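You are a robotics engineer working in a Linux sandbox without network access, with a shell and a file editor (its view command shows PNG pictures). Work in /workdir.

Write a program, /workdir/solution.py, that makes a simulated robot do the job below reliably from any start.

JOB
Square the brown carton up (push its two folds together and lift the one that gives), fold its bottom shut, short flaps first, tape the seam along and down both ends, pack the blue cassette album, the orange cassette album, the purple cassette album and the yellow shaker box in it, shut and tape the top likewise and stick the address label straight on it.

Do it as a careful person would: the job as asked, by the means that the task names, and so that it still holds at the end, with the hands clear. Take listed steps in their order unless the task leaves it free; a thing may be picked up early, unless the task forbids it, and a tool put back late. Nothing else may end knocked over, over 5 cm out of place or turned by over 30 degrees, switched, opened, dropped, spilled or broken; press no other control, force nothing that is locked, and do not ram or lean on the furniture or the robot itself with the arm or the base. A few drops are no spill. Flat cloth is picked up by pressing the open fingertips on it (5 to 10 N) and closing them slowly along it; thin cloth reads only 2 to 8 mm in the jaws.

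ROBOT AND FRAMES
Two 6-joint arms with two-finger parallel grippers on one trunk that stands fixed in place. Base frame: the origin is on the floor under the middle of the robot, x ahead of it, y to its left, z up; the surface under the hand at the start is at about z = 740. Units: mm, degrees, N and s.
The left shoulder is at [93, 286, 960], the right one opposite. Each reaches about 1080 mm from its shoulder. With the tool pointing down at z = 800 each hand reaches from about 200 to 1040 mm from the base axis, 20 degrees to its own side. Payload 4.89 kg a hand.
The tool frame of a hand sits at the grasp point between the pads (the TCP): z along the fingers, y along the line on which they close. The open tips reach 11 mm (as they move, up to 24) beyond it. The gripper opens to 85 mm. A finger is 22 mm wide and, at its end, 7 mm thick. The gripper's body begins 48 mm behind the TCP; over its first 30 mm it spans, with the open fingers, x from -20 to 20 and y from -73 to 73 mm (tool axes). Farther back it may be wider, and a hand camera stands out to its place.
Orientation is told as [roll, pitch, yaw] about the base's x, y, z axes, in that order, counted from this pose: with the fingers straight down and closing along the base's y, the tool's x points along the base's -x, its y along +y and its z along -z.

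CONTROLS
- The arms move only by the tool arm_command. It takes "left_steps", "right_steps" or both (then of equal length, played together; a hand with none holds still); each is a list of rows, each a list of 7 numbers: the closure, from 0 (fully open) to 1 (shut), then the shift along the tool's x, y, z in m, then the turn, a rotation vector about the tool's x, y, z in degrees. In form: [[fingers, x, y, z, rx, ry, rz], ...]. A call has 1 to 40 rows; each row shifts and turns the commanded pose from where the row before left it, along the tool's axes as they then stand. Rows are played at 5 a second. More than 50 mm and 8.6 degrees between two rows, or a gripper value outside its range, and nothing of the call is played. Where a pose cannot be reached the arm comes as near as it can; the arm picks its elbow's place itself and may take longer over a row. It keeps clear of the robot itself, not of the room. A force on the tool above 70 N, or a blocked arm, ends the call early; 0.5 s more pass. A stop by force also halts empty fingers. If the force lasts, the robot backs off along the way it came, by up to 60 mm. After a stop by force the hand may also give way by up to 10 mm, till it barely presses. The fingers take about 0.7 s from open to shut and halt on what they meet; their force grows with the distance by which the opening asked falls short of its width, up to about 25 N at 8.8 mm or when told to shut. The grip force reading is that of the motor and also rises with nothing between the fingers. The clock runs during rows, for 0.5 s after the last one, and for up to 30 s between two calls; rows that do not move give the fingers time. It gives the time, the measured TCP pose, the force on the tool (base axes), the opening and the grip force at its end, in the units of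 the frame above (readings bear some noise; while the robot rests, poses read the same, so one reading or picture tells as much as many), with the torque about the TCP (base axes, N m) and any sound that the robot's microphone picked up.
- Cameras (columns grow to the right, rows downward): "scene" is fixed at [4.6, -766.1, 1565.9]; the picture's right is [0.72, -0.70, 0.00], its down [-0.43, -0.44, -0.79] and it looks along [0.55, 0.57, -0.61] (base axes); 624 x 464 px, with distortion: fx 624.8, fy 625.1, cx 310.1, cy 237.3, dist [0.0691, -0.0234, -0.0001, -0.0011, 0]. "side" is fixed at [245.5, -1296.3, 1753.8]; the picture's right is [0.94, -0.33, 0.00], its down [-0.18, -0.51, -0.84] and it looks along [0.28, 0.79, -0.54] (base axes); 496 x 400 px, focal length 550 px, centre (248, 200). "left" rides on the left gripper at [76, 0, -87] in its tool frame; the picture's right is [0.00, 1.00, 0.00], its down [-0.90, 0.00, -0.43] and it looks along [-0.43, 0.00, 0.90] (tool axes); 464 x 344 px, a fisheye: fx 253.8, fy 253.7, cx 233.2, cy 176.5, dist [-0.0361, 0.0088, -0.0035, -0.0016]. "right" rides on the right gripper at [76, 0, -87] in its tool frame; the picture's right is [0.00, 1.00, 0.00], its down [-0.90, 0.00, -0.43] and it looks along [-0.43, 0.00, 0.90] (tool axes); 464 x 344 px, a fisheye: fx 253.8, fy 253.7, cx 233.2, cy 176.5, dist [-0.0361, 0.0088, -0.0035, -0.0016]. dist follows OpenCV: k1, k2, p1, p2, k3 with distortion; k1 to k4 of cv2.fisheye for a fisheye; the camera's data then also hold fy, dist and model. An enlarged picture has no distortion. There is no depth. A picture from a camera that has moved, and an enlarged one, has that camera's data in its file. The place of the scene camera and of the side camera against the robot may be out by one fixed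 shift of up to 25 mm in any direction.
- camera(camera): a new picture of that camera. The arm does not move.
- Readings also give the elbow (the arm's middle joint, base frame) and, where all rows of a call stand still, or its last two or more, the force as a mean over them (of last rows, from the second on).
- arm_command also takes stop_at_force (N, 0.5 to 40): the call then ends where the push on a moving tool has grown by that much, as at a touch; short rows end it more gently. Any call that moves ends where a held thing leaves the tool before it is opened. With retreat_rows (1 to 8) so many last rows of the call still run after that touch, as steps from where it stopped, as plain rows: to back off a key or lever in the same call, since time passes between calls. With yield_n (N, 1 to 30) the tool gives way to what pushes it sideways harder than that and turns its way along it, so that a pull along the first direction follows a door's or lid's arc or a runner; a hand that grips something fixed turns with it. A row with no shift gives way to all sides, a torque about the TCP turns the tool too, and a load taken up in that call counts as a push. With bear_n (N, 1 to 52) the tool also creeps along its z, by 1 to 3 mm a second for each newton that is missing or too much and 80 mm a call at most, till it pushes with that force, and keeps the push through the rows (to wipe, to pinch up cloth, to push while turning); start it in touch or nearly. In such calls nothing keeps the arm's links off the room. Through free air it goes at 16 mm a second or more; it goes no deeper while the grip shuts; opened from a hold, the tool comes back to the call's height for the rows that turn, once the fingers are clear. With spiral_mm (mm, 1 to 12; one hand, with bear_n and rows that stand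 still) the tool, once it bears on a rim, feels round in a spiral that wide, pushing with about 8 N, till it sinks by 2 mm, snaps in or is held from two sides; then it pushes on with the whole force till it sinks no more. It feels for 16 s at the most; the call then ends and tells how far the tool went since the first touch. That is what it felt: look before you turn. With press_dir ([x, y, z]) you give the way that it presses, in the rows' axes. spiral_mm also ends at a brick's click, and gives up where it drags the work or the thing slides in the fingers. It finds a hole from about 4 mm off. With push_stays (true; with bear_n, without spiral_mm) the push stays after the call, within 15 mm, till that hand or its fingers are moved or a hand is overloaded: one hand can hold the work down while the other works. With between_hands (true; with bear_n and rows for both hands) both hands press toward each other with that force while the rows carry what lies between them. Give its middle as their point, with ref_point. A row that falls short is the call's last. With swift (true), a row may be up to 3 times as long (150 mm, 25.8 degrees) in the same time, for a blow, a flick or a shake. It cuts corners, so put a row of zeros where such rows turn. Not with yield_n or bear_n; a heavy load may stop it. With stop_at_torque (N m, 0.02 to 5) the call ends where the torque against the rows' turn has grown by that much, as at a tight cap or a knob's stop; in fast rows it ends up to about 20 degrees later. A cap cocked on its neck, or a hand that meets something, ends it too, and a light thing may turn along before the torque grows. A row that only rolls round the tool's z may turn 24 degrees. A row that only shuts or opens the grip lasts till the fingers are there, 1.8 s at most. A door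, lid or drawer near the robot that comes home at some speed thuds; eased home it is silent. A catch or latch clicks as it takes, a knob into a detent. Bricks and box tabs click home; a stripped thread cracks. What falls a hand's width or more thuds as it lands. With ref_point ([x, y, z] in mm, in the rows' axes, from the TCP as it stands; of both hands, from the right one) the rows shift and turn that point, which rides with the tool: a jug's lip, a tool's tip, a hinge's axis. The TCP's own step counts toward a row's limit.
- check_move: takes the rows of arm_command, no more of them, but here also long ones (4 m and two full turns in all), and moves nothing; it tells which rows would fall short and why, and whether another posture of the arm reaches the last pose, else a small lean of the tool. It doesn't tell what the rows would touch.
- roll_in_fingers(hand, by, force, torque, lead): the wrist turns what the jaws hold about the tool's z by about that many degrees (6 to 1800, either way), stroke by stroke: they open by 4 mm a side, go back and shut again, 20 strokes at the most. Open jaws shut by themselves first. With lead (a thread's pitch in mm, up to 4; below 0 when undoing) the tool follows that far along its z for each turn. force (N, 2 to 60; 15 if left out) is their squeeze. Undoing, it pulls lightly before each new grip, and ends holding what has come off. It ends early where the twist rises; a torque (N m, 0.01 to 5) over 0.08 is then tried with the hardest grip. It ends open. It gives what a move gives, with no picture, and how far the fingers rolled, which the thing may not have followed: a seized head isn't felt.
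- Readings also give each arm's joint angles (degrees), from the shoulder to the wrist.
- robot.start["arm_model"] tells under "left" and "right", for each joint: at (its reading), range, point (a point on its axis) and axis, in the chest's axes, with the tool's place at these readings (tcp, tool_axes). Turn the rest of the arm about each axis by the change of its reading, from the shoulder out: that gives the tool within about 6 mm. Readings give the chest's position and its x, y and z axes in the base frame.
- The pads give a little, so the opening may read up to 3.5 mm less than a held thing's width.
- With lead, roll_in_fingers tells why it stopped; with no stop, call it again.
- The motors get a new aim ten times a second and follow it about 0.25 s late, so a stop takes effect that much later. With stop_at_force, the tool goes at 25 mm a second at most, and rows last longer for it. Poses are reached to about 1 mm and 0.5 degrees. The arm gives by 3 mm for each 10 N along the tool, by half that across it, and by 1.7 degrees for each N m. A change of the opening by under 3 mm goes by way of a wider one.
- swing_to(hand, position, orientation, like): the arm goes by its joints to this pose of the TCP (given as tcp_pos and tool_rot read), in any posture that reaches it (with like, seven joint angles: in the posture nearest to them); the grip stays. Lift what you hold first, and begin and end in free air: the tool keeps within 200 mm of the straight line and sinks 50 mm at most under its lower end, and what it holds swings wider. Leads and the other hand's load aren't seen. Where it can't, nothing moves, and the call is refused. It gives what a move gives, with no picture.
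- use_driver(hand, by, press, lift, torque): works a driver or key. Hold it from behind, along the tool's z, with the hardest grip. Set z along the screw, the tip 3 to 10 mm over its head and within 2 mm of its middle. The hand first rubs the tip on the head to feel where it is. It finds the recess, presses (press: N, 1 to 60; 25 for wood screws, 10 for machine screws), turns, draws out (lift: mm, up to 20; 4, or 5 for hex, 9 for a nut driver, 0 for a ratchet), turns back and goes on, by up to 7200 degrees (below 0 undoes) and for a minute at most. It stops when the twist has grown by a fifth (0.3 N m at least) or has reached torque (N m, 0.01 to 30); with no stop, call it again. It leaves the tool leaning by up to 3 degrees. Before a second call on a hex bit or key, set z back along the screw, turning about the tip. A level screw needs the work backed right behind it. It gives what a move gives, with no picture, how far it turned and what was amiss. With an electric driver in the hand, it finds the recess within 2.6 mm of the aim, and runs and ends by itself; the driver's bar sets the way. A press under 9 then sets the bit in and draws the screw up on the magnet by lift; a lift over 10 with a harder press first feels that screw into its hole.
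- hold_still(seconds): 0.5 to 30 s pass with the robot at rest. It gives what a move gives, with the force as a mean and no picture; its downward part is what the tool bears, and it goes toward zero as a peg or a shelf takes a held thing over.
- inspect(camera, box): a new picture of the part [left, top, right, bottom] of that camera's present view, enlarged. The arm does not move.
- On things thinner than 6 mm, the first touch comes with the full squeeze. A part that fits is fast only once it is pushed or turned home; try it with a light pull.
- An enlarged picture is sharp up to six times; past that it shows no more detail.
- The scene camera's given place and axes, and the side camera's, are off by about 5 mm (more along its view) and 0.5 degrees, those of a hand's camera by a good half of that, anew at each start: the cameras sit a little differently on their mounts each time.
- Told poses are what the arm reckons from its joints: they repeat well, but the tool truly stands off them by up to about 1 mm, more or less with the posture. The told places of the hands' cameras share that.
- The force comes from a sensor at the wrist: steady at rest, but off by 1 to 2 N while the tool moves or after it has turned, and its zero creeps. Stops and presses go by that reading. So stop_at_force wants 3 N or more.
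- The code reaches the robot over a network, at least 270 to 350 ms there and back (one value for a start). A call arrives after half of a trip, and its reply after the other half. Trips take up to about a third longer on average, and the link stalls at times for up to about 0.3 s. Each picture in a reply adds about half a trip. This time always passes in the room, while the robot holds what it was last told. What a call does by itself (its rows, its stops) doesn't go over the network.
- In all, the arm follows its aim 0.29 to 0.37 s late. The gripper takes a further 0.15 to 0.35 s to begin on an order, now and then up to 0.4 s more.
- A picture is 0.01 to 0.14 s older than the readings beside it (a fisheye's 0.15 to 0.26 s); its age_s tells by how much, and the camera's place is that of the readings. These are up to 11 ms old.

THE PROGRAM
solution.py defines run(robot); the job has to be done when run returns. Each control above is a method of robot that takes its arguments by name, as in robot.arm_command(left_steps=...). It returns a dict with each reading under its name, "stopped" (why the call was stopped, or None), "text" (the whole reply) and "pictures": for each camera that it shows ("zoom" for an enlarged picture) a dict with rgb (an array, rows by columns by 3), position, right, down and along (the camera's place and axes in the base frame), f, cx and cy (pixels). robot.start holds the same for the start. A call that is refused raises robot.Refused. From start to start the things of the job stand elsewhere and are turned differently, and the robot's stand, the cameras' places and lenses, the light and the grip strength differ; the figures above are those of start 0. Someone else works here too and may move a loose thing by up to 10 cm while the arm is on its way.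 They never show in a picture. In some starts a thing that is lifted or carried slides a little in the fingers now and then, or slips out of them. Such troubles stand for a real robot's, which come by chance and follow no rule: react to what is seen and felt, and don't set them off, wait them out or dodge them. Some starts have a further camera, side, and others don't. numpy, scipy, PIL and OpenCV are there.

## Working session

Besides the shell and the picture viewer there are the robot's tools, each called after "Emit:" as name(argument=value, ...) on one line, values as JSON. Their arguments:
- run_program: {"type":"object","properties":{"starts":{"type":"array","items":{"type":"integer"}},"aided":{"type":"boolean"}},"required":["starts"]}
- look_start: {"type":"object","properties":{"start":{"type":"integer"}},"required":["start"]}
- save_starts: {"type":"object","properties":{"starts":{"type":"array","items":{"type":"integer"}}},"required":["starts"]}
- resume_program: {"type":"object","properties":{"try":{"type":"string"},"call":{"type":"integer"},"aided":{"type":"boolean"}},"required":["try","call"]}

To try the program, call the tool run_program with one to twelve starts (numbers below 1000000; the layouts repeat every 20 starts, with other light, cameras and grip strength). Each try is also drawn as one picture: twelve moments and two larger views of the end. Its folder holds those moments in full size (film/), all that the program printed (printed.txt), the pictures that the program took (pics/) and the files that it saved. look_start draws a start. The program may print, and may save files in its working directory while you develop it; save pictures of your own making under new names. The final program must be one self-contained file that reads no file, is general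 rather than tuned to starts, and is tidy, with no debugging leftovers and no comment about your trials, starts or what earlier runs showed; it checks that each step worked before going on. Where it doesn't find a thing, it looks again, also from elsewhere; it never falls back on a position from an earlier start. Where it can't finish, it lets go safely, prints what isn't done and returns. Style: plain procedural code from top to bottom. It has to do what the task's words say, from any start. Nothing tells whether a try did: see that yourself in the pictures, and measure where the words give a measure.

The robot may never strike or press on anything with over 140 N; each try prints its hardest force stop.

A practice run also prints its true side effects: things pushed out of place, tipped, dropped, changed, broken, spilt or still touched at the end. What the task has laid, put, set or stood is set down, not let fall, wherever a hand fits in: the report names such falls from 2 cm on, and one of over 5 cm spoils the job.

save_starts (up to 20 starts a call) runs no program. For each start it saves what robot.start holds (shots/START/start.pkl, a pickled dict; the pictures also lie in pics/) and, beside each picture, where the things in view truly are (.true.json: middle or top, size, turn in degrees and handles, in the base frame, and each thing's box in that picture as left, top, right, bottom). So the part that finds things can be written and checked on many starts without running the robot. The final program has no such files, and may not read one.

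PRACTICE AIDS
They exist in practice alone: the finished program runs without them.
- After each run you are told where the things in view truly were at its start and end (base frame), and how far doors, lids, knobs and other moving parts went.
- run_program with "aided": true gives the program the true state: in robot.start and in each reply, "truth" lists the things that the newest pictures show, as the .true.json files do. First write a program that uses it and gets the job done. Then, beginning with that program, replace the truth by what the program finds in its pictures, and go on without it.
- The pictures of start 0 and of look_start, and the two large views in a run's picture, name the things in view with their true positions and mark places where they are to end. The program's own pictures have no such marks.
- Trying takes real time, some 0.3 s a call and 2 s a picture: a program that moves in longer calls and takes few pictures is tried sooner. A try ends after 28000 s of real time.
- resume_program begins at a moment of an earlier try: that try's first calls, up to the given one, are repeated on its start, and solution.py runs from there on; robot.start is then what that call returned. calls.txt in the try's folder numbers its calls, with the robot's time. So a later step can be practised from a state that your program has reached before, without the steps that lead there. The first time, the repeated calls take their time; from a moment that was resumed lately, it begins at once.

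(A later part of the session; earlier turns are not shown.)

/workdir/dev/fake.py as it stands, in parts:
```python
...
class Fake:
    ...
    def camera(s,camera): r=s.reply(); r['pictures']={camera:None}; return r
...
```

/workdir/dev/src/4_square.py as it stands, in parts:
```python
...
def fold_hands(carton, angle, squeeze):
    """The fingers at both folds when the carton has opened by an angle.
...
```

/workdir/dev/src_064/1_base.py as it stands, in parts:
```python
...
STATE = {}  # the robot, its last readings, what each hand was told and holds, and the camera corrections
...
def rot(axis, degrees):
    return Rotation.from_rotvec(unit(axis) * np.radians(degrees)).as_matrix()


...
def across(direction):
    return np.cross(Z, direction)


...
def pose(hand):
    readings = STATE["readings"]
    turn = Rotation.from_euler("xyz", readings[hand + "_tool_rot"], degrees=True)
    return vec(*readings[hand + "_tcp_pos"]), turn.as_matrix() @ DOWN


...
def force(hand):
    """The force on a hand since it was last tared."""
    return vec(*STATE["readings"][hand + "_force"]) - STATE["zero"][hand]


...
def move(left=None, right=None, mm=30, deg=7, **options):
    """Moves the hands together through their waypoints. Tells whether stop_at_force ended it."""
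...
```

```bash
cd /workdir && cat dev/src/4_square.py && tail -60 solution.py
```

```text
# ---------------------------------------------------------------- squaring the carton up

SPRUNG = 62  # the angle to which the opened carton springs back


def roomy_place(carton, label, bench):
    """The nearest place for the flat carton at which the fingers fit in beside both folds."""
    middles = level_grid(carton[0], 102, 3).reshape(-1, 1, 3)
    card = np.vstack([rectangle(382, 290, sides=(X, -X)), rectangle(386, 280, sides=(Y, -Y))])[:, :3]
    fingers = rectangle(2 * FOLD + 44, 86, (4, 0, 0), (X, -X))[:, :3]
    feeder = label[0] + rectangle(52, 120)[:, :3] @ rot(Z, yaw_of(label[1])).T
    yaw, ahead = yaw_of(carton[1]), middles[:, 0, 0]
    best = (-np.inf, carton)
    for turn in range(-24, 25, 2):
        axes = rot(Z, yaw + turn)
        for_card = np.minimum(room(bench, middles + card @ axes.T),
                              room(bench, (middles + carton[0]) / 2 + card @ rot(Z, yaw + turn / 2).T) + 3)
        to_feeder = abs((feeder - middles) @ axes - X * (FOLD + 12))[..., :2] - vec(20, 62)
        for_hands = np.minimum(room(bench, middles + fingers @ axes.T), to_feeder.max(2).min(1))
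        effort = 0.03 * np.linalg.norm(middles[:, 0] - carton[0], axis=1) + 0.04 * abs(turn)
        awkward = 0.04 * np.maximum(0, 510 - ahead) + max(0, abs(yaw + turn + 93) - 18) + 100 * (ahead < bench[2] + 85)
        for hand, offset in (("left", -68), ("right", 166)):  # the wrists, when the tube is taken by its flaps
            from_shoulder = middles[:, 0] + axes @ vec(offset, -310, 0) - SHOULDER[hand]
            awkward += 0.3 * np.maximum(0, 300 - np.linalg.norm(from_shoulder[:, :2], axis=1))
        score = np.minimum(for_hands, 9) + 2 * np.minimum(for_card, 2) - effort - 1.5 * (effort > 0) - awkward
        if score.max() > best[0]:
            best = (score.max(), (middles[score.argmax(), 0], axes[:, 0]))
    return best[1]


def find_flat(guess):
    """Looks down on both folds of the flat carton."""
    views = {hand: over(hand, viewpoint(hand, guess[0] - guess[1] * 170 * side, 290), BENCH + 150)
             for hand, side in SIDE.items()}
    place = locate(look(**views), "flat carton", guess)
    if place:
        return place
    travel(right=aside("right"))
    return find("left", "flat carton", guess, 380)


def slide_flat(carton, goal):
    """Slides the flat carton over the bench under the fingertips of both hands."""
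    def hands(place, heights):
        return {hand: (at_height(place[0] - place[1] * 120 * side, heights[hand]), lean(-place[1] * side, 0), 0)
                for hand, side in SIDE.items()}

    above = hands(carton, dict.fromkeys(SIDE, BENCH + 45))
    travel(**{hand: over(hand, way, BENCH + 150) for hand, way in above.items()})
    move(**hands(carton, dict.fromkeys(SIDE, BENCH + 33)), mm=4)
    tare(*SIDE)
    move(**hands(carton, dict.fromkeys(SIDE, BENCH + 20)), mm=5)
    press(10, *SIDE)
    move(**hands(goal, {hand: aim(hand)[0][2] for hand in SIDE}), mm=6, deg=2)
    move(**hands(goal, dict.fromkeys(SIDE, BENCH + 60)), mm=20)


def fold_hands(carton, angle, squeeze):
    """The fingers at both folds when the carton has opened by an angle.

    The right fold rises first. Past 45 degrees the left one rises too, so that the carton
    stands on one edge as a diamond and can be opened beyond square.
    """
    middle, e = at_height(carton[0], BENCH), carton[1]
    short = np.interp(angle, [0, 45, 90, 140], [0, 45, 55, 78])
    long = angle - short
    middle = middle + e * 30 * min(angle - 2, 45) / 45
    half = FOLD - squeeze / 2 + CARD * sin(short)
    left = middle - e * (half - LENGTH * (1 - cos(long))) + Z * (4.5 + LENGTH * sin(long))
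    right = middle + e * (half - WIDTH * (1 - cos(short))) + Z * (3.1 + WIDTH * sin(short))
    tilt_left, tilt_right = rot(across(e), -np.clip(short - 55, 0, 30)), rot(across(e), np.clip(long - 52, 0, 30))
    return {"left": (left + tilt_left @ (18 * Z - 11 * e), tilt_left @ lean(-e, 0), closure(50)),
            "right": (right + tilt_right @ (14 * Z + 11 * e), tilt_right @ lean(e, 0), closure(50))}


def open_carton(carton):
    """Pushes the folds together and lifts the one that gives. False if the folds were not felt."""
    e = carton[1]
    # The left fingers come down aslant, which takes less room beside a tray's rim.
    beside, aslant = fold_hands(carton, 2, -8), lean(-e, -35)
    corner = at_height(carton[0], BENCH + 4) - e * (FOLD + 7)
    beside["left"] = (corner - aslant @ vec(-11, 0, 21.5), aslant, closure(50))
    travel(**{hand: over(hand, shifted(way, Z * 25), BENCH + 150) for hand, way in beside.items()})
    blocked = move(**beside, mm=4, stop_at_force=8)
    tare(*SIDE)
    if not blocked:
        carton = shifted(carton, e * 4)
        move(left=[shifted(beside["left"], e * 8), fold_hands(carton, 2, 0)["left"]], mm=3, deg=5)
        move(**fold_hands(carton, 2, 20), mm=3)
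    if blocked or (force("right") - force("left")) @ e < 30:
        move(**{hand: [(at_height(way[0], aim(hand)[0][2] + rise), None) for rise in (1, 130)]
                for hand, way in (beside if blocked else fold_hands(carton, 2, 0)).items()})
        return False
    stages = [(4, 20), (7, 18), (10, 15), (15, 12), (20, 9), (30, 7), (40, 5), (45, 5)]
    stages += [(angle, 3) for angle in (*range(50, 136, 5), 135, 135, 135, *range(130, 64, -5))]
    move(**both([fold_hands(carton, *stage) for stage in stages]), mm=10)
    move(**{hand: shifted(aim(hand), -e * 35 * side) for hand, side in SIDE.items()}, mm=5)
    return True


def square_up(carton, label, bench):
    """Opens the flat carton into a tube that lies on its side. Gives the place of its upper wall."""
    slides = 0
    for _ in range(8):
        carton = find_flat(carton)
        goal = roomy_place(carton, label, bench)
        if slides < 2 and apart(goal, carton) + 130 * np.linalg.norm(goal[1] - carton[1]) > 4:
            slide_flat(carton, goal)
            carton, slides = goal, slides + 1
            continue
        slides = 0
        if open_carton(carton):
            view = viewpoint("left", at_height(carton[0], BENCH + WIDTH), 290, yaw_of(carton[1]) + 90)
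            pics = look(left=over("left", view, CLEAR), right=aside("right"))
            if not locate(pics, "flat carton", carton, 80, 20):
                return (locate(pics[:1], "opened carton", carton, 80, 20)
                        or find("left", "opened carton", carton, 290, turn=40))
    raise RuntimeError("the carton would not open")


def work_place(bench):
    """Where the carton is to stand: aslant between the arms, as far from the other things as can be."""
    x = np.clip(bench[2] + 200, 550, 630)
    spots = np.array([[vec(x, y, BENCH)] for y in np.arange(0, 71 + (x - 550) / 4, 10)])
    sides = np.array([vec(ahead, 150 * side, 0) for ahead in range(-100, 81, 20) for side in (-1, 1)])
    score = np.minimum(room(bench, spots + sides), 80) - 0.1 * abs(spots[:, 0, 1] - 40)
    return spots[score.argmax(), 0], heading(152)


def pinch_flaps():
    if not take(CARD, *SIDE):
        raise Slipped("the short flaps are not in the fingers")


def release_flaps():
    let_go(34, *SIDE)
    move(**{hand: shifted(aim(hand), Z * 80) for hand in SIDE})


def raise_tube(opened, spot):
    """Takes the tube by its short bottom flaps, stands it bottom up and sets its creases square."""
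    e = opened[1]
    tilt = np.interp(spot[0], [510, 600], [28, 50])

    def hands(middle, turn, angle, grip_at=()):
        wall = -Y * cos(angle) + Z * sin(angle)
        R = frame(X * sin(tilt) - wall * cos(tilt), x=-X)
        return {hand: (middle + turn @ (Y * side * (LENGTH + CARD) / 2 - wall * 5 - X * 115), turn @ R) + grip_at
                for hand, side in SIDE.items()}

    middle = at_height(opened[0], BENCH + 73) - e * WIDTH / 2 * cos(SPRUNG)
    at_flaps = hands(middle, rot(Z, yaw_of(e) + 90), 76, (0.4,))
    travel(**{hand: over(hand, shifted(way, -way[1][:, 2] * 78), BENCH + 230) for hand, way in at_flaps.items()})
    move(**at_flaps, mm=20)
    pinch_flaps()
    lifted, upright = at_height(spot, BENCH + 175), rot(Y, 90)
    move(**hands(at_height(middle, BENCH + 135), rot(Z, yaw_of(e) + 90), 76), mm=15)
    move(**both([hands(lifted, rot(Y, pitch), 90) for pitch in range(0, 91, 10)]), mm=25, deg=6)
    move(**both([hands(lifted, upright, angle) for angle in (120, 140, 155, 155, 155, 140, 120, 90)]), deg=6)
    move(**hands(at_height(spot, BENCH + 128), upright, 90), mm=10)
    release_flaps()


def stand_up(opened, spot):
    """Stands the tube on end. If the fingers miss or lose it, goes on from how it then lies or stands."""
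    for _ in range(3):
        with suppress(Slipped):
            raise_tube(opened, spot)
            return spot, Y
        was_upright = aim("left")[0][2] > BENCH + 230
        clear_hands()
        if was_upright:
            with suppress(Missing):
                return find_carton("left", "open bottom", (spot, Y))
        opened = find("left", "opened carton", opened, 290, turn=60)
    raise RuntimeError("the carton could not be stood up")


def carry_by_flaps(carton, goal, rim):
    """Lifts the standing, open carton by its short flaps and sets it down at another place."""
    def hands(share, height, closed):
        middle = at_height(carton[0] + (goal[0] - carton[0]) * share, rim + height)
        t = rot(Z, wrap(yaw_of(goal[1]) - yaw_of(carton[1])) * share) @ carton[1]
        return {hand: (middle + t * side * (LENGTH + CARD) / 2, frame(-Z, y=t), closed) for hand, side in SIDE.items()}

    travel(**{hand: over(hand, way, rim + 65) for hand, way in hands(0, 45, 0.5).items()})
    move(**hands(0, -9, 0.5), mm=15)
    pinch_flaps()
    move(**both([hands(share, 16, 1) for share in np.linspace(0, 1, 9)]), mm=20)
    move(**hands(1, -9, 1), mm=8)
    release_flaps()


    if name == 'flat carton': return c(B) + 77 * heading(T[B]['yaw']), T[B]['yaw']
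    if name == 'opened carton': return c(B + ' back wall'), T[B]['yaw']
    if name == 'tape gun': return vec(*T['red tape gun']['handles'][0]), T['red tape gun']['yaw']
    if 'label' in name: return c('address label'), T['address label']['yaw'] + 90
    if name[:4] in ('open', 'shut'):
        a, b = (B + ' left wall', B + ' right wall') if B + ' left wall' in T and B + ' right wall' in T else (B, B + ' back wall')
        return (c(a) + c(b)) / 2, T[B]['yaw'] if B in T else yaw_of(c(a) - c(b))
    n = [k for k in T if k.startswith(name.split()[0]) and 'plug' not in k][0]; return c(n), T[n]['yaw']
def spy(name, report):
    f = globals()[name]
    def g(*a, **k):
        r = f(*a, **k)
        try: report(r, *a)
        except Exception as e: LOG('   spy', name, repr(e))
        return r
    globals()[name] = g
spy('search', lambda r, *a: DEV.update(score=r[1])); spy('fit', lambda r, *a: DEV.update(share=r[1], last=r[0]))
def keep(kind, pics, *a): DEV.setdefault('keep', []).append((DEV['n'], kind, [{k: v for k, v in p.items() if k != 'smooth'} for p in pics], a, STATE['mount'], {h: pose(h) for h in SIDE}, {k: t for k, t in DEV['T'].items() if t['n'] > DEV['n'] - 2}))
spy('picture', lambda r, *a: DEV.update(pic=r))
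def rep_locate(r, pics, name, *a):
    keep(sys._getframe(2).f_code.co_name, pics, name, *a)
    p = r or DEV['last']; err = ''
    try: c, y = true_place(name); err = 'err %s %.1f' % ((p[0] - c)[:2], wrap(yaw_of(p[1]) - y, 90))
    except (KeyError, IndexError): pass
    ang = ' '.join('%s%.0f' % (''.join(w[0] for w in n.split()[2:4]), t['now']) for n, t in sorted(DEV['T'].items()) if 'now' in t and t['n'] > DEV['n'] - 2) if THINGS[name][0] == 'brown' and name[0] != 'f' else ''
    LOG('   LOC', name, 'ok' if r else 'NONE', p[0][:2], '%.1f s%.2f q%.2f' % (yaw_of(p[1]), DEV['score'], DEV['share']), err, ang)
spy('locate', rep_locate)
def rep_grasp(r):
    keep('grasp', [DEV['pic']])
    s = 'None'
    if r: s = '%s tau %.1f' % (r[0], np.degrees(np.arctan2(r[1][0, 2], -r[1][2, 2])))
    g = DEV['T'].get('red tape gun')
    if g:
        p, R = pose('right'); h = R.T @ (vec(*g['handles'][0]) - p); d = R.T @ (vec(*g['centre']) - p) - h; tau = np.arctan2(d[2], d[0])
        s += ' true u %.1f w %.1f tau %.1f' % (-h @ vec(np.cos(tau), 0, np.sin(tau)), -h @ vec(np.sin(tau), 0, -np.cos(tau)), np.degrees(tau))
    LOG('   GRASP', s)
spy('stroke', lambda r, *a: LOG('   STROKE %.1f' % r)); spy('see_grasp', rep_grasp); spy('calibrate', lambda *a: LOG('   MOUNT', STATE['mount'])); spy('map_bench', lambda r, *a: cv2.imwrite('bench.png', np.uint8(np.clip(r[1] * 4 + 60 * (r[1] > 0), 0, 255))))
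for _n in [n for n in globals() if n.startswith('is_') or n in ('roomy_place', 'work_place')]: spy(_n, lambda r, *a, n=_n: LOG('   ' + n.upper(), r))
JOB = 'do_job' if 'do_job' in globals() else 'run'
_run = run
_job = do_job
def do_job_(to_do):
    try: _job(to_do)
    except Exception as e:
        print('FAIL after call', DEV['n'], ['%s:%d' % (f.name, f.lineno) for f in traceback.extract_tb(e.__traceback__)][1:]); raise
do_job = do_job_
spy('is_packed', lambda r, *a: keep('packed', [DEV['pic']], *a))
def run(robot):
    try:
        if 'SNAP' in globals():
            line, loc, st = pickle.loads(base64.b64decode(SNAP)); STATE['zero'] = {h: vec(0, 0, 1) for h in SIDE}; STATE.update(st, robot=robot, readings=robot.start); DEV['n'] = SNAPN
            globals().update({k: v for k, v in loc.items() if k not in globals()}); exec(CODE, globals(), loc)
        else: _run(robot)
    except Exception as e:
        print('FAIL after call', DEV['n'], repr(e)[:200], ['%s:%d' % (f.name, f.lineno) for f in traceback.extract_tb(e.__traceback__)][1:])
    print('calls', DEV['n'], 'clock', STATE['readings'].get('clock'))
    pickle.dump(DEV.get('trace'), open('trace.pkl', 'wb')); open('log.txt', 'w').write('\n'.join(DEV['log']) + '\n'); pickle.dump(DEV['snap'], open('snap.pkl', 'wb')); pickle.dump([(*k[:2], [{a: None if a == 'rgb' else b for a, b in dict(p, sum=int(p['rgb'].sum())).items()} for p in k[2]], *k[3:]) for k in DEV.get('keep', [])], open('keep.pkl', 'wb'))
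SNAPN=40
SNAP=b'gASVpwwAAAAAAABNaQV9lCiMBmNhcnRvbpSMFm51bXB5Ll9jb3JlLm11bHRpYXJyYXmUjAxfcmVjb25zdHJ1Y3SUk5SMBW51bXB5lIwHbmRhcnJheZSTlEsAhZRDAWKUh5RSlChLAUsDhZRoBYwFZHR5cGWUk5SMAmY4lImIh5RSlChLA4wBPJROTk5K/////0r/////SwB0lGKJQxh8A/LKgPyDQDyaBVk/519AAAAAAABgh0CUdJRiaARoB0sAhZRoCYeUUpQoSwFLA4WUaBGJQxgkJgCiUoqrv+gkt+wj9O+/AAAAAAAAAACUdJRihpSMAWWUaARoB0sAhZRoCYeUUpQoSwFLA4WUaBGJQxgkJgCiUoqrv+gkt+wj9O+/AAAAAAAAAACUdJRijAZiZXNpZGWUfZQojARsZWZ0lGgEaAdLAIWUaAmHlFKUKEsBSwOFlGgRiUMYExYqBbVQhEBOXPrFIzB0QIEpym5e/4dAlHSUYmgEaAdLAIWUaAmHlFKUKEsBSwNLA4aUaBGJQ0glGmJMSY+mP+gkt+wj9O8/iEoQTMyXnz9UOjZXxyzqPyUmAKJSiqu/YgikjO9T4j95SXz4vFriPwAAAAAAAAAASIcVWX426r+UdJRiRz/aWlpaWlpah5SMBXJpZ2h0lGgEaAdLAIWUaAmHlFKUKEsBSwOFlGgRiUMYEYUo5mmjg0D4zZFsm8dTwDfJctLL04dAlHSUYmgEaAdLAIWUaAmHlFKUKEsBSwNLA4aUaBGJQ0glJgCiUoqrv+kkt+wj9O+/AAAAAAAAAADpJLfsI/TvvyUmAKJSiqs/AAAAAAAAAAAAAAAAAAAAAAAAAAAAAAAAAAAAAAAA8L+UdJRiRz/aWlpaWlpah5R1jAZhc2xhbnSUaARoB0sAhZRoCYeUUpQoSwFLA0sDhpRoEYlDSCUaYkxJj6Y/6CS37CP07z+IShBMzJefP1Q6NlfHLOo/JSYAolKKq79iCKSM71PiP3lJfPi8WuI/AAAAAAAAAABIhxVZfjbqv5R0lGKMBmNvcm5lcpRoBGgHSwCFlGgJh5RSlChLAUsDhZRoEYlDGPO74eMiUoRAZ5XCzDNldEAAAAAAAECHQJR0lGKMB2Jsb2NrZWSUiYwGc3RhZ2VzlF2UKEsESxSGlEsHSxKGlEsKSw+GlEsPSwyGlEsUSwmGlEseSweGlEsoSwWGlEstSwWGlEsySwOGlEs3SwOGlEs8SwOGlEtBSwOGlEtGSwOGlEtLSwOGlEtQSwOGlEtVSwOGlEtaSwOGlEtfSwOGlEtkSwOGlEtpSwOGlEtuSwOGlEtzSwOGlEt4SwOGlEt9SwOGlEuCSwOGlEuHSwOGlEuHSwOGlEuHSwOGlEuHSwOGlEuCSwOGlEt9SwOGlEt4SwOGlEtzSwOGlEtuSwOGlEtpSwOGlEtkSwOGlEtfSwOGlEtaSwOGlEtVSwOGlEtQSwOGlEtLSwOGlEtGSwOGlEtBSwOGlGWMBWxhYmVslGgEaAdLAIWUaAmHlFKUKEsBSwOFlGgRiUMYGAe58Tj+gUBXUnzETixlwAAAAAAAmIlAlHSUYmgEaAdLAIWUaAmHlFKUKEsBSwOFlGgRiUMYHNnDswT/7z/C68E/LLSPPwAAAAAAAAAAlHSUYoaUjAZzbGlkZXOUSwCMAV+USwGMBGdvYWyUaARoB0sAhZRoCYeUUpQoSwFLA4WUaBGJQxh8A/LKgPyDQDyaBVk/519AAAAAAABgh0CUdJRiaARoB0sAhZRoCYeUUpQoSwFLA4WUaBGJQxggJgCiUoqrv+kkt+wj9O+/AAAAAAAAAACUdJRihpSMBXRvX2RvlF2UKIwUc3F1YXJlIHRoZSBjYXJ0b24gdXCUjBRmb2xkIHRoZSBib3R0b20gc2h1dJSMD3RhcGUgdGhlIGJvdHRvbZSMFHBhY2sgdGhlIGZvdXIgdGhpbmdzlIwRZm9sZCB0aGUgdG9wIHNodXSUjAx0YXBlIHRoZSB0b3CUjBJzdGljayB0aGUgbGFiZWwgb26UZYwGcGxhY2VzlH2UKIwKYmx1ZSBhbGJ1bZRoBGgHSwCFlGgJh5RSlChLAUsDhZRoEYlDGM16v+58JoRAan5OKGD/gEAAAAAAAICJQJR0lGJoBGgHSwCFlGgJh5RSlChLAUsDhZRoEYlDGPNesLF1Quk/cNG3Wkql478AAAAAAAAAAJR0lGKGlIwMb3JhbmdlIGFsYnVtlGgEaAdLAIWUaAmHlFKUKEsBSwOFlGgRiUMYNMDeTuDOgkCSInAZHj1+QAAAAAAAgIlAlHSUYmgEaAdLAIWUaAmHlFKUKEsBSwOFlGgRiUMYGConY/gF6j9wtxw6SZ/ivwAAAAAAAAAAlHSU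YoaUjAxwdXJwbGUgYWxidW2UaARoB0sAhZRoCYeUUpQoSwFLA4WUaBGJQxjgGDoyXHeBQIiageDGenpAAAAAAACAiUCUdJRiaARoB0sAhZRoCYeUUpQoSwFLA4WUaBGJQxj91SAUEbTqP68eC2IYouG/AAAAAAAAAACUdJRihpSMDXllbGxvdyBzaGFrZXKUaARoB0sAhZRoCYeUUpQoSwFLA4WUaBGJQxg3BNb4eU6FQLM4SJg8KINAAAAAAABgiUCUdJRiaARoB0sAhZRoCYeUUpQoSwFLA4WUaBGJQxhieU/kbUfrP2oTFB6XuuC/AAAAAAAAAACUdJRihpSMC2ZsYXQgY2FydG9ulGgEaAdLAIWUaAmHlFKUKEsBSwOFlGgRiUMYtLznbg/Lg0As8Vro+d5bQAAAAAAAYIdAlHSUYmgEaAdLAIWUaAmHlFKUKEsBSwOFlGgRiUMY2P8zaDxdlT+/IWqFN/7vvwAAAAAAAAAAlHSUYoaUaH5oBGgHSwCFlGgJh5RSlChLAUsDhZRoEYlDGBgHufE4/oFAV1J8xE4sZcAAAAAAAJiJQJR0lGJoBGgHSwCFlGgJh5RSlChLAUsDhZRoEYlDGBzZw7ME/+8/wuvBPyy0jz8AAAAAAAAAAJR0lGKGlIwIdGFwZSBndW6UaARoB0sAhZRoCYeUUpQoSwFLA4WUaBGJQxjjt98LRqGBQIUGB98ZdnTAAAAAAACwiECUdJRiaARoB0sAhZRoCYeUUpQoSwFLA4WUaBGJQxixH4Nop/3vP77DLAVWgZg/AAAAAAAAAACUdJRihpR1jARzcG90lGgEaAdLAIWUaAmHlFKUKEsBSwOFlGgRiUMYAAAAAACwg0AAAAAAAIBWQAAAAAAAIIdAlHSUYmgEaAdLAIWUaAmHlFKUKEsBSwOFlGgRiUMYCCdtTxtB7L93UCR00gvePwAAAAAAAAAAlHSUYoaUdX2UKIwFaGVhcmSUjCggICAgICAgICAgICAgICAgICAgICAgICAgICAgICAgICAgICAgICAglIwDYWltlH2UKGgmaARoB0sAhZRoCYeUUpQoSwFLA4WUaBGJQxgcKCEe402EQI4cmvdwx3NAAAAAAADUh0CUdJRiaARoB0sAhZRoCYeUUpQoSwFLA0sDhpRoEYlDSCMmAKJSiqs/6iS37CP07z9T6zbG2rBpPOokt+wj9O8/KCYAolKKq7+o28woAAqVPHrQi5JsLpW8Zj4HgKSZYLwBAAAAAADwv5R0lGKGlGg0aARoB0sAhZRoCYeUUpQoSwFLA4WUaBGJQxgX1RGDt6eDQBd/E56ISFHAN8ly0svTh0CUdJRiaARoB0sAhZRoCYeUUpQoSwFLA0sDhpRoEYlDSCImAKJSiqu/6CS37CP0779IR6JqX1LvO+gkt+wj9O+/JiYAolKKqz9bMybZqQ7nu4b+HPLPVuW7HKcCKSJC8DsAAAAAAADwv5R0lGKGlHWMB2hvbGRpbmeUfZSMBHplcm+UfZQoaCZoBGgHSwCFlGgJh5RSlChLAUsDhZRoEYlDGJqZmZmZmbk/MzMzMzMz0z8zMzMzMzPzv5R0lGJoNGgEaAdLAIWUaAmHlFKUKEsBSwOFlGgRiUMYMzMzMzMz0z+amZmZmZnJP2ZmZmZmZuY/lHSUYnWMBGdyaXCUfZQoaCZHP9paWlpaWlpoNEc/2lpaWlpaWnWMBW1vdW50lH2UKGgmaARoB0sAhZRoCYeUUpQoSwFLBoWUaBGJQzCh2tbKLHf0v4CIhx0J8+Y/atvV58RRBsBn3dNCRNDBv4F2YKh8K+K/iL95lShCsb+UdJRiaDRoBGgHSwCFlGgJh5RSlChLAUsGhZRoEYlDMMNC/5s3v+E/7zwXvdHT9r82p4MOCxwJwAF3PYWrJrG/pJi73l4dwD/GrTbCGrfWv5R0lGJ1dYeULg=='
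CODE="def ang():\n    r=STATE['robot'].camera(camera='right')\n    return [(t['name'][13:],t['now']) for t in r['truth'] if 'wall' in t['name']][:1]\nmove(**both([fold_hands(carton,*st) for st in [(4, 20), (7, 18), (10, 15)]]),mm=10)\nfor st in [(10,15),(10,11),(10,8),(10,5),(10,3),(10,1.5)]:\n    move(**fold_hands(carton,*st),mm=10)\n    print(st,force('left'),force('right'),ang())\n"
```

```bash
cd /workdir && cat build.sh && cat dev/src/1_base.py && cat dev/src/9_run.py
```

```text
#!/bin/bash
# build.sh final | dev | resume RUN CALL  (code on stdin)
cd /workdir; cat dev/src/*.py > solution.py
[ "$1" != final ] && cat dev/wrap.py >> solution.py
[ "$1" = resume ] && python3 -c "
import pickle,base64,sys
def __getattr__(n):
    if n.startswith('__'): raise AttributeError(n)
    return type(n,(),{})
s=pickle.load(open('runs/$2/snap.pkl','rb')); k=max(k for k in s if k<=$3); line,loc,st=s[k]
code=sys.stdin.read()
if k!=$3: code='STATE[\"aim\"]={h:pose(h) for h in SIDE}\n'+code
print('SNAPN=$3\nSNAP=%r\nCODE=%r'%(base64.b64encode(pickle.dumps(s[k])),code))" >> solution.py
python3 -c "import ast;ast.parse(open('solution.py').read())"
"""Builds, packs, tapes and labels a carton with two arms.

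Units are mm, degrees and N, in the base frame. A hand's waypoint is (position, axes) or
(position, axes, closure), where None keeps the present value. The place of a thing is
(point, direction). For the carton, t runs along its seam toward the left arm and
w = Z x t runs across it toward the right arm.
"""
import re
from contextlib import suppress

import cv2
import numpy as np
from scipy.optimize import least_squares
from scipy.spatial.transform import Rotation

X, Y, Z = np.eye(3)
SIDE = {"left": 1, "right": -1}
DOWN = np.diag([-1.0, 1.0, -1.0])  # tool axes with the fingers straight down
BENCH = 740.0
CLEAR = BENCH + 320  # the fingers pass over everything at this height
SHOULDER = {hand: np.array([60.0, 420 * side, 960]) for hand, side in SIDE.items()}
REACH = 880  # of the wrist from the shoulder, with the elbow still bent
STATE = {}  # the robot, its last readings, what each hand was told and holds, and the camera corrections


class Slipped(RuntimeError):
    """What a hand should hold is not in its fingers."""


class Missing(RuntimeError):
    """A thing is not seen from any side."""


# ---------------------------------------------------------------- geometry

def vec(*values):
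    return np.array(values, float)


def unit(v):
    return v / np.linalg.norm(v, axis=-1, keepdims=True)


def sin(degrees):
    return np.sin(np.radians(degrees))


def cos(degrees):
    return np.cos(np.radians(degrees))


def rot(axis, degrees):
    return Rotation.from_rotvec(unit(axis) * np.radians(degrees)).as_matrix()


def heading(yaw):
    return vec(cos(yaw), sin(yaw), 0)


def yaw_of(direction):
    return np.degrees(np.arctan2(direction[1], direction[0]))


def wrap(angle, period=360):
    return (angle + period / 2) % period - period / 2


def across(direction):
    return np.cross(Z, direction)


def at_height(point, z):
    return vec(point[0], point[1], z)


def frame(z, x=None, y=None):
    """Tool axes with the fingers along z and x (or y) as near as can be to the one given."""
    z = unit(z)
    y = unit(np.cross(z, x) if y is None else y - z * (y @ z))
    return np.column_stack([np.cross(y, z), y, z])


def lean(toward, degrees):
    """Tool axes with the fingers down, and wrist and camera leaning toward a direction."""
    return frame(-Z * cos(degrees) - unit(toward) * sin(degrees), x=toward)


def shifted(waypoint, by):
    return (waypoint[0] + by,) + waypoint[1:]


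def closure(gap):
    return max(0, 1 - gap / 85)


def require(condition, trouble):
    if not condition:
        raise RuntimeError(trouble)


# ---------------------------------------------------------------- moving the arms

def call(control, **arguments):
    reply = getattr(STATE["robot"], control)(**arguments)
    if control != "camera":
        STATE["readings"] = reply
    STATE["heard"] += " ".join(re.findall(r"heard: (.*)", reply["text"])) + " "
    return reply


def pose(hand):
    readings = STATE["readings"]
    turn = Rotation.from_euler("xyz", readings[hand + "_tool_rot"], degrees=True)
    return vec(*readings[hand + "_tcp_pos"]), turn.as_matrix() @ DOWN


def tare(*hands):
    STATE["zero"].update({hand: vec(*STATE["readings"][hand + "_force"]) for hand in hands})


def force(hand):
    """The force on a hand since it was last tared."""
    return vec(*STATE["readings"][hand + "_force"]) - STATE["zero"][hand]


def opening(hand):
    return STATE["readings"][hand + "_opening"]


def aim(hand):
    """The pose that the hand was last told to take."""
    return STATE["aim"][hand]


def take_bearings(*hands):
    """Rows are relative, so small errors add up. Hands at rest in free air count on from their readings."""
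    STATE["aim"].update({hand: pose(hand) for hand in hands})


def plan_rows(ways, mm, deg):
    """Cuts the hands' waypoints into equally many steps of at most mm and deg."""
    steps = {hand: [aim(hand) + (STATE["grip"][hand],)] for hand in ways}
    for k in range(max(map(len, ways.values()))):
        legs, count = {}, 1
        for hand, way in ways.items():
            p, R, grip = steps[hand][-1]
            goal = way[min(k, len(way) - 1)]
            shift = np.zeros(3) if goal[0] is None else goal[0] - p
            turn = np.zeros(3) if goal[1] is None else Rotation.from_matrix(R.T @ goal[1]).as_rotvec()
            legs[hand] = p, R, shift, turn, goal[2] if len(goal) > 2 else grip
            length = max(np.linalg.norm(shift) / mm, np.degrees(np.linalg.norm(turn)) / deg)
            count = max(count, int(np.ceil(length - 1e-6)))
        for hand, (p, R, shift, turn, grip) in legs.items():
            for share in np.arange(1, count + 1) / count:
                steps[hand].append((p + shift * share, R @ Rotation.from_rotvec(turn * share).as_matrix(), grip))
    return steps


def row(a, b):
    shift = a[1].T @ (b[0] - a[0]) / 1000
    turn = np.degrees(Rotation.from_matrix(a[1].T @ b[1]).as_rotvec())
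    return [float(v) for v in (b[2], *shift, *turn)]


def move(left=None, right=None, mm=30, deg=7, **options):
    """Moves the hands together through their waypoints. Tells whether stop_at_force ended it."""
    ways = {hand: [way] if isinstance(way, tuple) else way
            for hand, way in (("left", left), ("right", right)) if way is not None}
    steps = plan_rows(ways, mm, deg)
    total = len(next(iter(steps.values()))) - 1
    for first in range(0, total, 40):
        last = min(first + 40, total)
        rows = {hand + "_steps": [row(s[i], s[i + 1]) for i in range(first, last)] for hand, s in steps.items()}
        reply = call("arm_command", **rows, **options)
        for hand, s in steps.items():
            STATE["aim"][hand] = pose(hand) if reply["stopped"] else s[last][:2]
            STATE["grip"][hand] = s[last][2]
        for hand, least in STATE["holding"].items():
            if opening(hand) < least:
                del STATE["holding"][hand]
                raise Slipped(f"the {hand} hand lost what it held")
        parted = re.search(r"row (\d+) .*the held thing left", reply["stopped"] or "")
        if parted:
            # Fingers that only touched something have come off it: go on with the rest.
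            rest = min(total, first + int(parted[1]) + 1)
            return move(**{hand: s[rest:] for hand, s in steps.items()}, mm=48, deg=8.5, **options)
        if reply["stopped"]:
            require("as was asked" in reply["stopped"], reply["stopped"])
            return True
        if "out of reach" in reply["text"] or any(np.linalg.norm(pose(hand)[0] - aim(hand)[0]) > 25 for hand in steps):
            take_bearings(*steps)
            raise RuntimeError("an arm fell short of its aim")
    return False


def wrist(hand, p, R):
    """Where the wrist is, from the shoulder."""
    return p - 242 * R[:, 2] - SHOULDER[hand]


def tilt_and_yaw(hand, p, R):
    """Splits tool axes into a tilt and a yaw. Also tells how much farther the wrist could then turn."""
    axis = np.cross(-Z, R[:, 2])
    size = np.linalg.norm(axis)
    tilt = axis / max(size, 1e-9) * np.arctan2(size, -R[2, 2])
    reach = wrist(hand, p, R)[:2]
    middle = yaw_of(reach) + SIDE[hand] * np.degrees(np.arcsin(min(1, 127 / np.linalg.norm(reach))))
    turn = wrap(yaw_of(Rotation.from_rotvec(-tilt).as_matrix() @ R @ DOWN @ X) - middle)
    return tilt, middle + turn, 172 - abs(turn)


def travel(mm=45, deg=8.4, **ways):
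    """Moves through free air. The wrist turns the way that it can, and corners are not cut."""
    routes = {}
    for hand, way in ways.items():
        p, R = aim(hand)
        routes[hand] = []
        for goal in [way] if isinstance(way, tuple) else way:
            p2, R2 = p if goal[0] is None else goal[0], R if goal[1] is None else goal[1]
            (tilt, yaw, _), (tilt2, yaw2, _) = tilt_and_yaw(hand, p, R), tilt_and_yaw(hand, p2, R2)
            for share in (1 / 3, 2 / 3, 1, 1):
                tilted = Rotation.from_rotvec(tilt + (tilt2 - tilt) * share).as_matrix()
                axes = tilted @ rot(Z, yaw + (yaw2 - yaw) * share) @ DOWN
                routes[hand].append((p + (p2 - p) * share, axes) + goal[2:])
            p, R = p2, R2
    move(**routes, mm=mm, deg=deg)
    take_bearings(*ways)


def over(hand, goal, height):
    """The way to a waypoint that crosses at a given height or above."""
    start = aim(hand)[0]
    return [(at_height(start, max(start[2], height)), None),
            (at_height(goal[0], max(goal[0][2], height)),) + goal[1:], goal]


def aside(hand):
    """The way to where a hand waits, clear of the work and of the other arm."""
    return over(hand, (vec(520, 400 * SIDE[hand], CLEAR + 30), DOWN, 0), CLEAR)


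def both(pairs):
    """Turns a list of {hand: waypoint} into {hand: list of waypoints}."""
    return {hand: [pair[hand] for pair in pairs] for hand in SIDE}


def grip(**closures):
    move(**{hand: (None, None, value) for hand, value in closures.items()})


def take(width, *hands, squeeze=None):
    """Shuts the hands, or only to a squeeze (mm) short of a width. Tells whether each then holds that width."""
    squeeze = squeeze or width
    grip(**dict.fromkeys(hands, closure(width - squeeze)))
    held = all(-min(3.5, 0.6 * squeeze) < opening(hand) - width < min(3.5, width / 2) for hand in hands)
    if held:
        STATE["holding"].update(dict.fromkeys(hands, width - 0.7 * squeeze))
    return held


def let_go(gap, *hands):
    for hand in hands:
        STATE["holding"].pop(hand, None)
    grip(**dict.fromkeys(hands, closure(gap)))


def clear_hands():
    """Sets down whatever the hands still hold, opens them and takes them away from the work."""
    take_bearings(*SIDE)
    holding = list(STATE["holding"])
    STATE["holding"].clear()
    if holding:
        move(**{hand: (at_height(aim(hand)[0], BENCH + 20), None) for hand in holding}, mm=10, stop_at_force=8)
    for hand in SIDE:
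        let_go(opening(hand) + 30, hand)
    travel(**{hand: aside(hand) for hand in SIDE})


def press(newtons, *hands):
    """Lowers tared hands that are in touch, or nearly, till each bears that force."""
    for _ in range(8):
        lacking = {hand: newtons - force(hand)[2] for hand in hands}
        if max(lacking.values()) < 0.2 * newtons:
            return
        move(**{hand: shifted(aim(hand), -Z * np.clip(lack / 4, 0, 2.5)) for hand, lack in lacking.items()})
    raise RuntimeError("the fingers found nothing to press on")


# ---------------------------------------------------------------- the job

STEPS = ("square the carton up", "fold the bottom shut", "tape the bottom", "pack the four things",
         "fold the top shut", "tape the top", "stick the label on")


def do_job(to_do):
    """Takes the steps in their order and strikes each off the list once it has worked."""
    places, bench = survey()
    spot = work_place(bench)
    carton = square_up(places["flat carton"], places["label"], bench)
    carton = stand_up(carton, vec(np.clip(bench[2] + 195, 510, 600), spot[0][1], BENCH))
    to_do.pop(0)
    carton = shut("bottom", spot, carton)
    to_do.pop(0)
    carton = tape("bottom", carton, places)
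    to_do.pop(0)
    turn_over(carton, spot)
    carton = pack(spot, places)
    to_do.pop(0)
    carton = shut("top", spot, carton)
    to_do.pop(0)
    carton = tape("top", carton, places)
    to_do.pop(0)
    put_label_on(carton, places["label"])
    to_do.pop(0)


def run(robot):
    STATE.update(robot=robot, readings=robot.start, heard="", aim={}, holding={}, zero={},
                 grip=dict.fromkeys(SIDE, 0), mount={hand: np.zeros(6) for hand in SIDE})
    take_bearings(*SIDE)
    to_do = list(STEPS)
    try:
        do_job(to_do)
    except (RuntimeError, robot.Refused) as trouble:
        print(f"Stopped: {trouble}. Not done: {', '.join(to_do)}.")
    try:
        clear_hands()
    except (RuntimeError, robot.Refused) as trouble:
        print(f"The hands could not be taken clear: {trouble}.")
```

Emit:
resume_program(try="070_start110", call=40, aided=true)

```text
start 110: the program ran to its end; ended at 95 s after 13 calls; force stops 0; side effects: to carton right is still touched; to carton left is still touched; picture: runs/072_start110/film.png
truly, at the start (base frame, mm): brown carton middle [633.0, 189.0, 742.0], turned -89.0 degrees; blue cassette album middle [646.0, 544.0, 780.0], turned 142.0 degrees; brown carton inside top [591.0, 188.0, 821.0], turned -89.0 degrees; orange cassette album middle [603.0, 483.0, 780.0], turned 144.0 degrees; purple cassette album middle [560.0, 423.0, 780.0], turned 146.0 degrees; yellow shaker box middle [684.0, 613.0, 778.0], turned 148.0 degrees; address label middle [576.0, -169.0, 819.0], turned -90.0 degrees; order tray middle [623.0, 511.0, 746.0], turned 144.0 degrees; brown carton back bottom flap middle [548.0, 32.0, 751.0], turned to 0.0 degrees (shut 90.0, open 0.0); brown carton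 left bottom flap middle [549.0, 225.0, 748.0], turned to 0.0 degrees (shut 90.0, open 0.0); brown carton back wall middle [636.0, 34.0, 751.0], turned to 178.0 degrees (shut 90.0, open 0.0); brown carton front bottom flap middle [546.0, 187.0, 742.0], turned to 0.0 degrees (shut 90.0, open 0.0); brown carton left wall middle [633.0, 226.0, 748.0], turned to 2.0 degrees (shut 90.0, open 0.0); label feeder middle [602.0, -169.0, 781.0], turned -90.0 degrees; brown carton back top flap middle [724.0, 35.0, 751.0], turned to 0.0 degrees (shut 90.0, open 0.0); brown carton left top flap middle [716.0, 228.0, 748.0], turned to 0.0 degrees (shut 90.0, open 0.0)
truly, at the end (base frame, mm): brown carton middle [644.0, 201.0, 748.0], turned -93.0 degrees; blue cassette album middle [646.0, 544.0, 780.0], turned 142.0 degrees; orange cassette album middle [603.0, 483.0, 780.0], turned 144.0 degrees; purple cassette album middle [560.0, 423.0, 780.0], turned 146.0 degrees; yellow shaker box middle [684.0, 613.0, 778.0], turned 148.0 degrees; address label middle [576.0, -169.0, 819.0], turned -90.0 degrees; brown carton left wall middle [646.0, 238.0, 753.0], turned to 2.2 degrees (shut 90.0, open 0.0); brown carton right wall middle [634.0, 9.0, 761.0], turned to 2.2 degrees (shut 90.0, open 0.0); label feeder middle [602.0, -169.0, 781.0], turned -90.0 degrees; brown carton left top flap middle [730.0, 234.0, 753.0], turned to 0.0 degrees (shut 90.0, open 0.0); brown carton left bottom flap middle [563.0, 243.0, 753.0], turned to 0.0 degrees (shut 90.0, open 0.0); brown carton right bottom flap middle [551.0, 13.0, 761.0], turned to 0.0 degrees (shut 90.0, open 0.0); brown carton right top flap middle [718.0, 4.0, 761.0], turned to 0.0 degrees (shut 90.0, open 0.0); brown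 carton back wall middle [636.0, 47.0, 765.0], turned to 177.8 degrees (shut 90.0, open 0.0); brown carton back bottom flap middle [549.0, 51.0, 766.0], turned to 0.0 degrees (shut 90.0, open 0.0); brown carton front top flap middle [732.0, 196.0, 748.0], turned to 0.0 degrees (shut 90.0, open 0.0)
truly, parts that move: brown carton back bottom flap turns from 90 (shut) to 0 (open) degrees: 0 at the start, 0 to 0 on the way, 0 at the end; brown carton left bottom flap turns from 90 (shut) to 0 (open) degrees: 0 at the start, 0 to 0 on the way, 0 at the end; brown carton back wall turns from 90 (shut) to 0 (open) degrees: 178 at the start, 177.8 to 178 on the way, 177.8 at the end; brown carton front bottom flap turns from 90 (shut) to 0 (open) degrees: 0 at the start, 0 to 0.1 on the way, 0.1 at the end; brown carton left wall turns from 90 (shut) to 0 (open) degrees: 2 at the start, 2 to 2.2 on the way, 2.2 at the end; brown carton back top flap turns from 90 (shut) to 0 (open) degrees: 0 at the start, 0 to 0 on the way, 0 at the end; brown carton left top flap turns from 90 (shut) to 0 (open) degrees: 0 at the start, 0 to 0 on the way, 0 at the end; brown carton right wall turns from 90 (shut) to 0 (open) degrees: 2 at the start, 2 to 2.2 on the way, 2.2 at the end
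(10, 15) [ 2.3 27.5 -0.5] [ -2.8 -25.8  -0.1] [('left wall', 2.2)]
(10, 11) [ 0.9 20.7 -0.6] [ -2.  -19.    0.5] [('left wall', 2.2)]
(10, 8) [ 0.  15.   0.4] [ -1.8 -15.7  -0.3] [('left wall', 2.2)]
(10, 5) [ 1.3 11.2  0.5] [ -1.4 -11.3  -0.4] [('left wall', 2.2)]
(10, 3) [-0.6  8.7  1.3] [-1.5 -9.4 -0.9] [('left wall', 2.2)]
(10, 1.5) [-0.3  8.7  1.6] [-1.8 -6.9 -0.3] [('left wall', 2.2)]
calls 47 clock 94.1
```

```bash
cd /workdir; grep -n -E "^(FOLD|CARD|LENGTH|WIDTH|HEIGHT)|^LENGTH|FOLD =" dev/src/*.py; ./build.sh resume 070_start110 40 <<'E'
def ang():
    r=STATE['robot'].camera(camera='right')
    return [(t['name'][13:],t['now'],t['centre'][2]) for t in r['truth'] if 'wall' in t['name']][:2]
def fh(a,s,lr,ll=0):
    h=fold_hands(carton,a,s); e=carton[1]
    for hand,l,off in (('right',lr,14*Z+11*e),('left',ll,18*Z-11*e)):
        T=rot(across(e),-l); h[hand]=(h[hand][0]-off+T@off,T@h[hand][1],h[hand][2])
    return h
globals().update(ang=ang,fh=fh)
print(force('left'),force('right'),pose('left')[0],pose('right')[0],STATE['readings']['left_tool_rot'],STATE['readings']['right_tool_rot'],ang())
move(**fh(2,0,0),mm=5); move(**fh(2,0,15),mm=5)
for st in [(2,20),(4,20),(7,18),(10,15),(15,12)]:
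    move(**fh(*st,15),mm=3)
    print(st,force('left'),force('right'),ang())
E
```

```text
dev/src/3_things.py:3:LENGTH, WIDTH, WALL, FLAP, CARD = 230.0, 154.0, 96.0, 79.0, 3.6  # the carton, inside
dev/src/3_things.py:4:FOLD = (LENGTH + WIDTH) / 2  # from the middle of the flat carton to each fold
```

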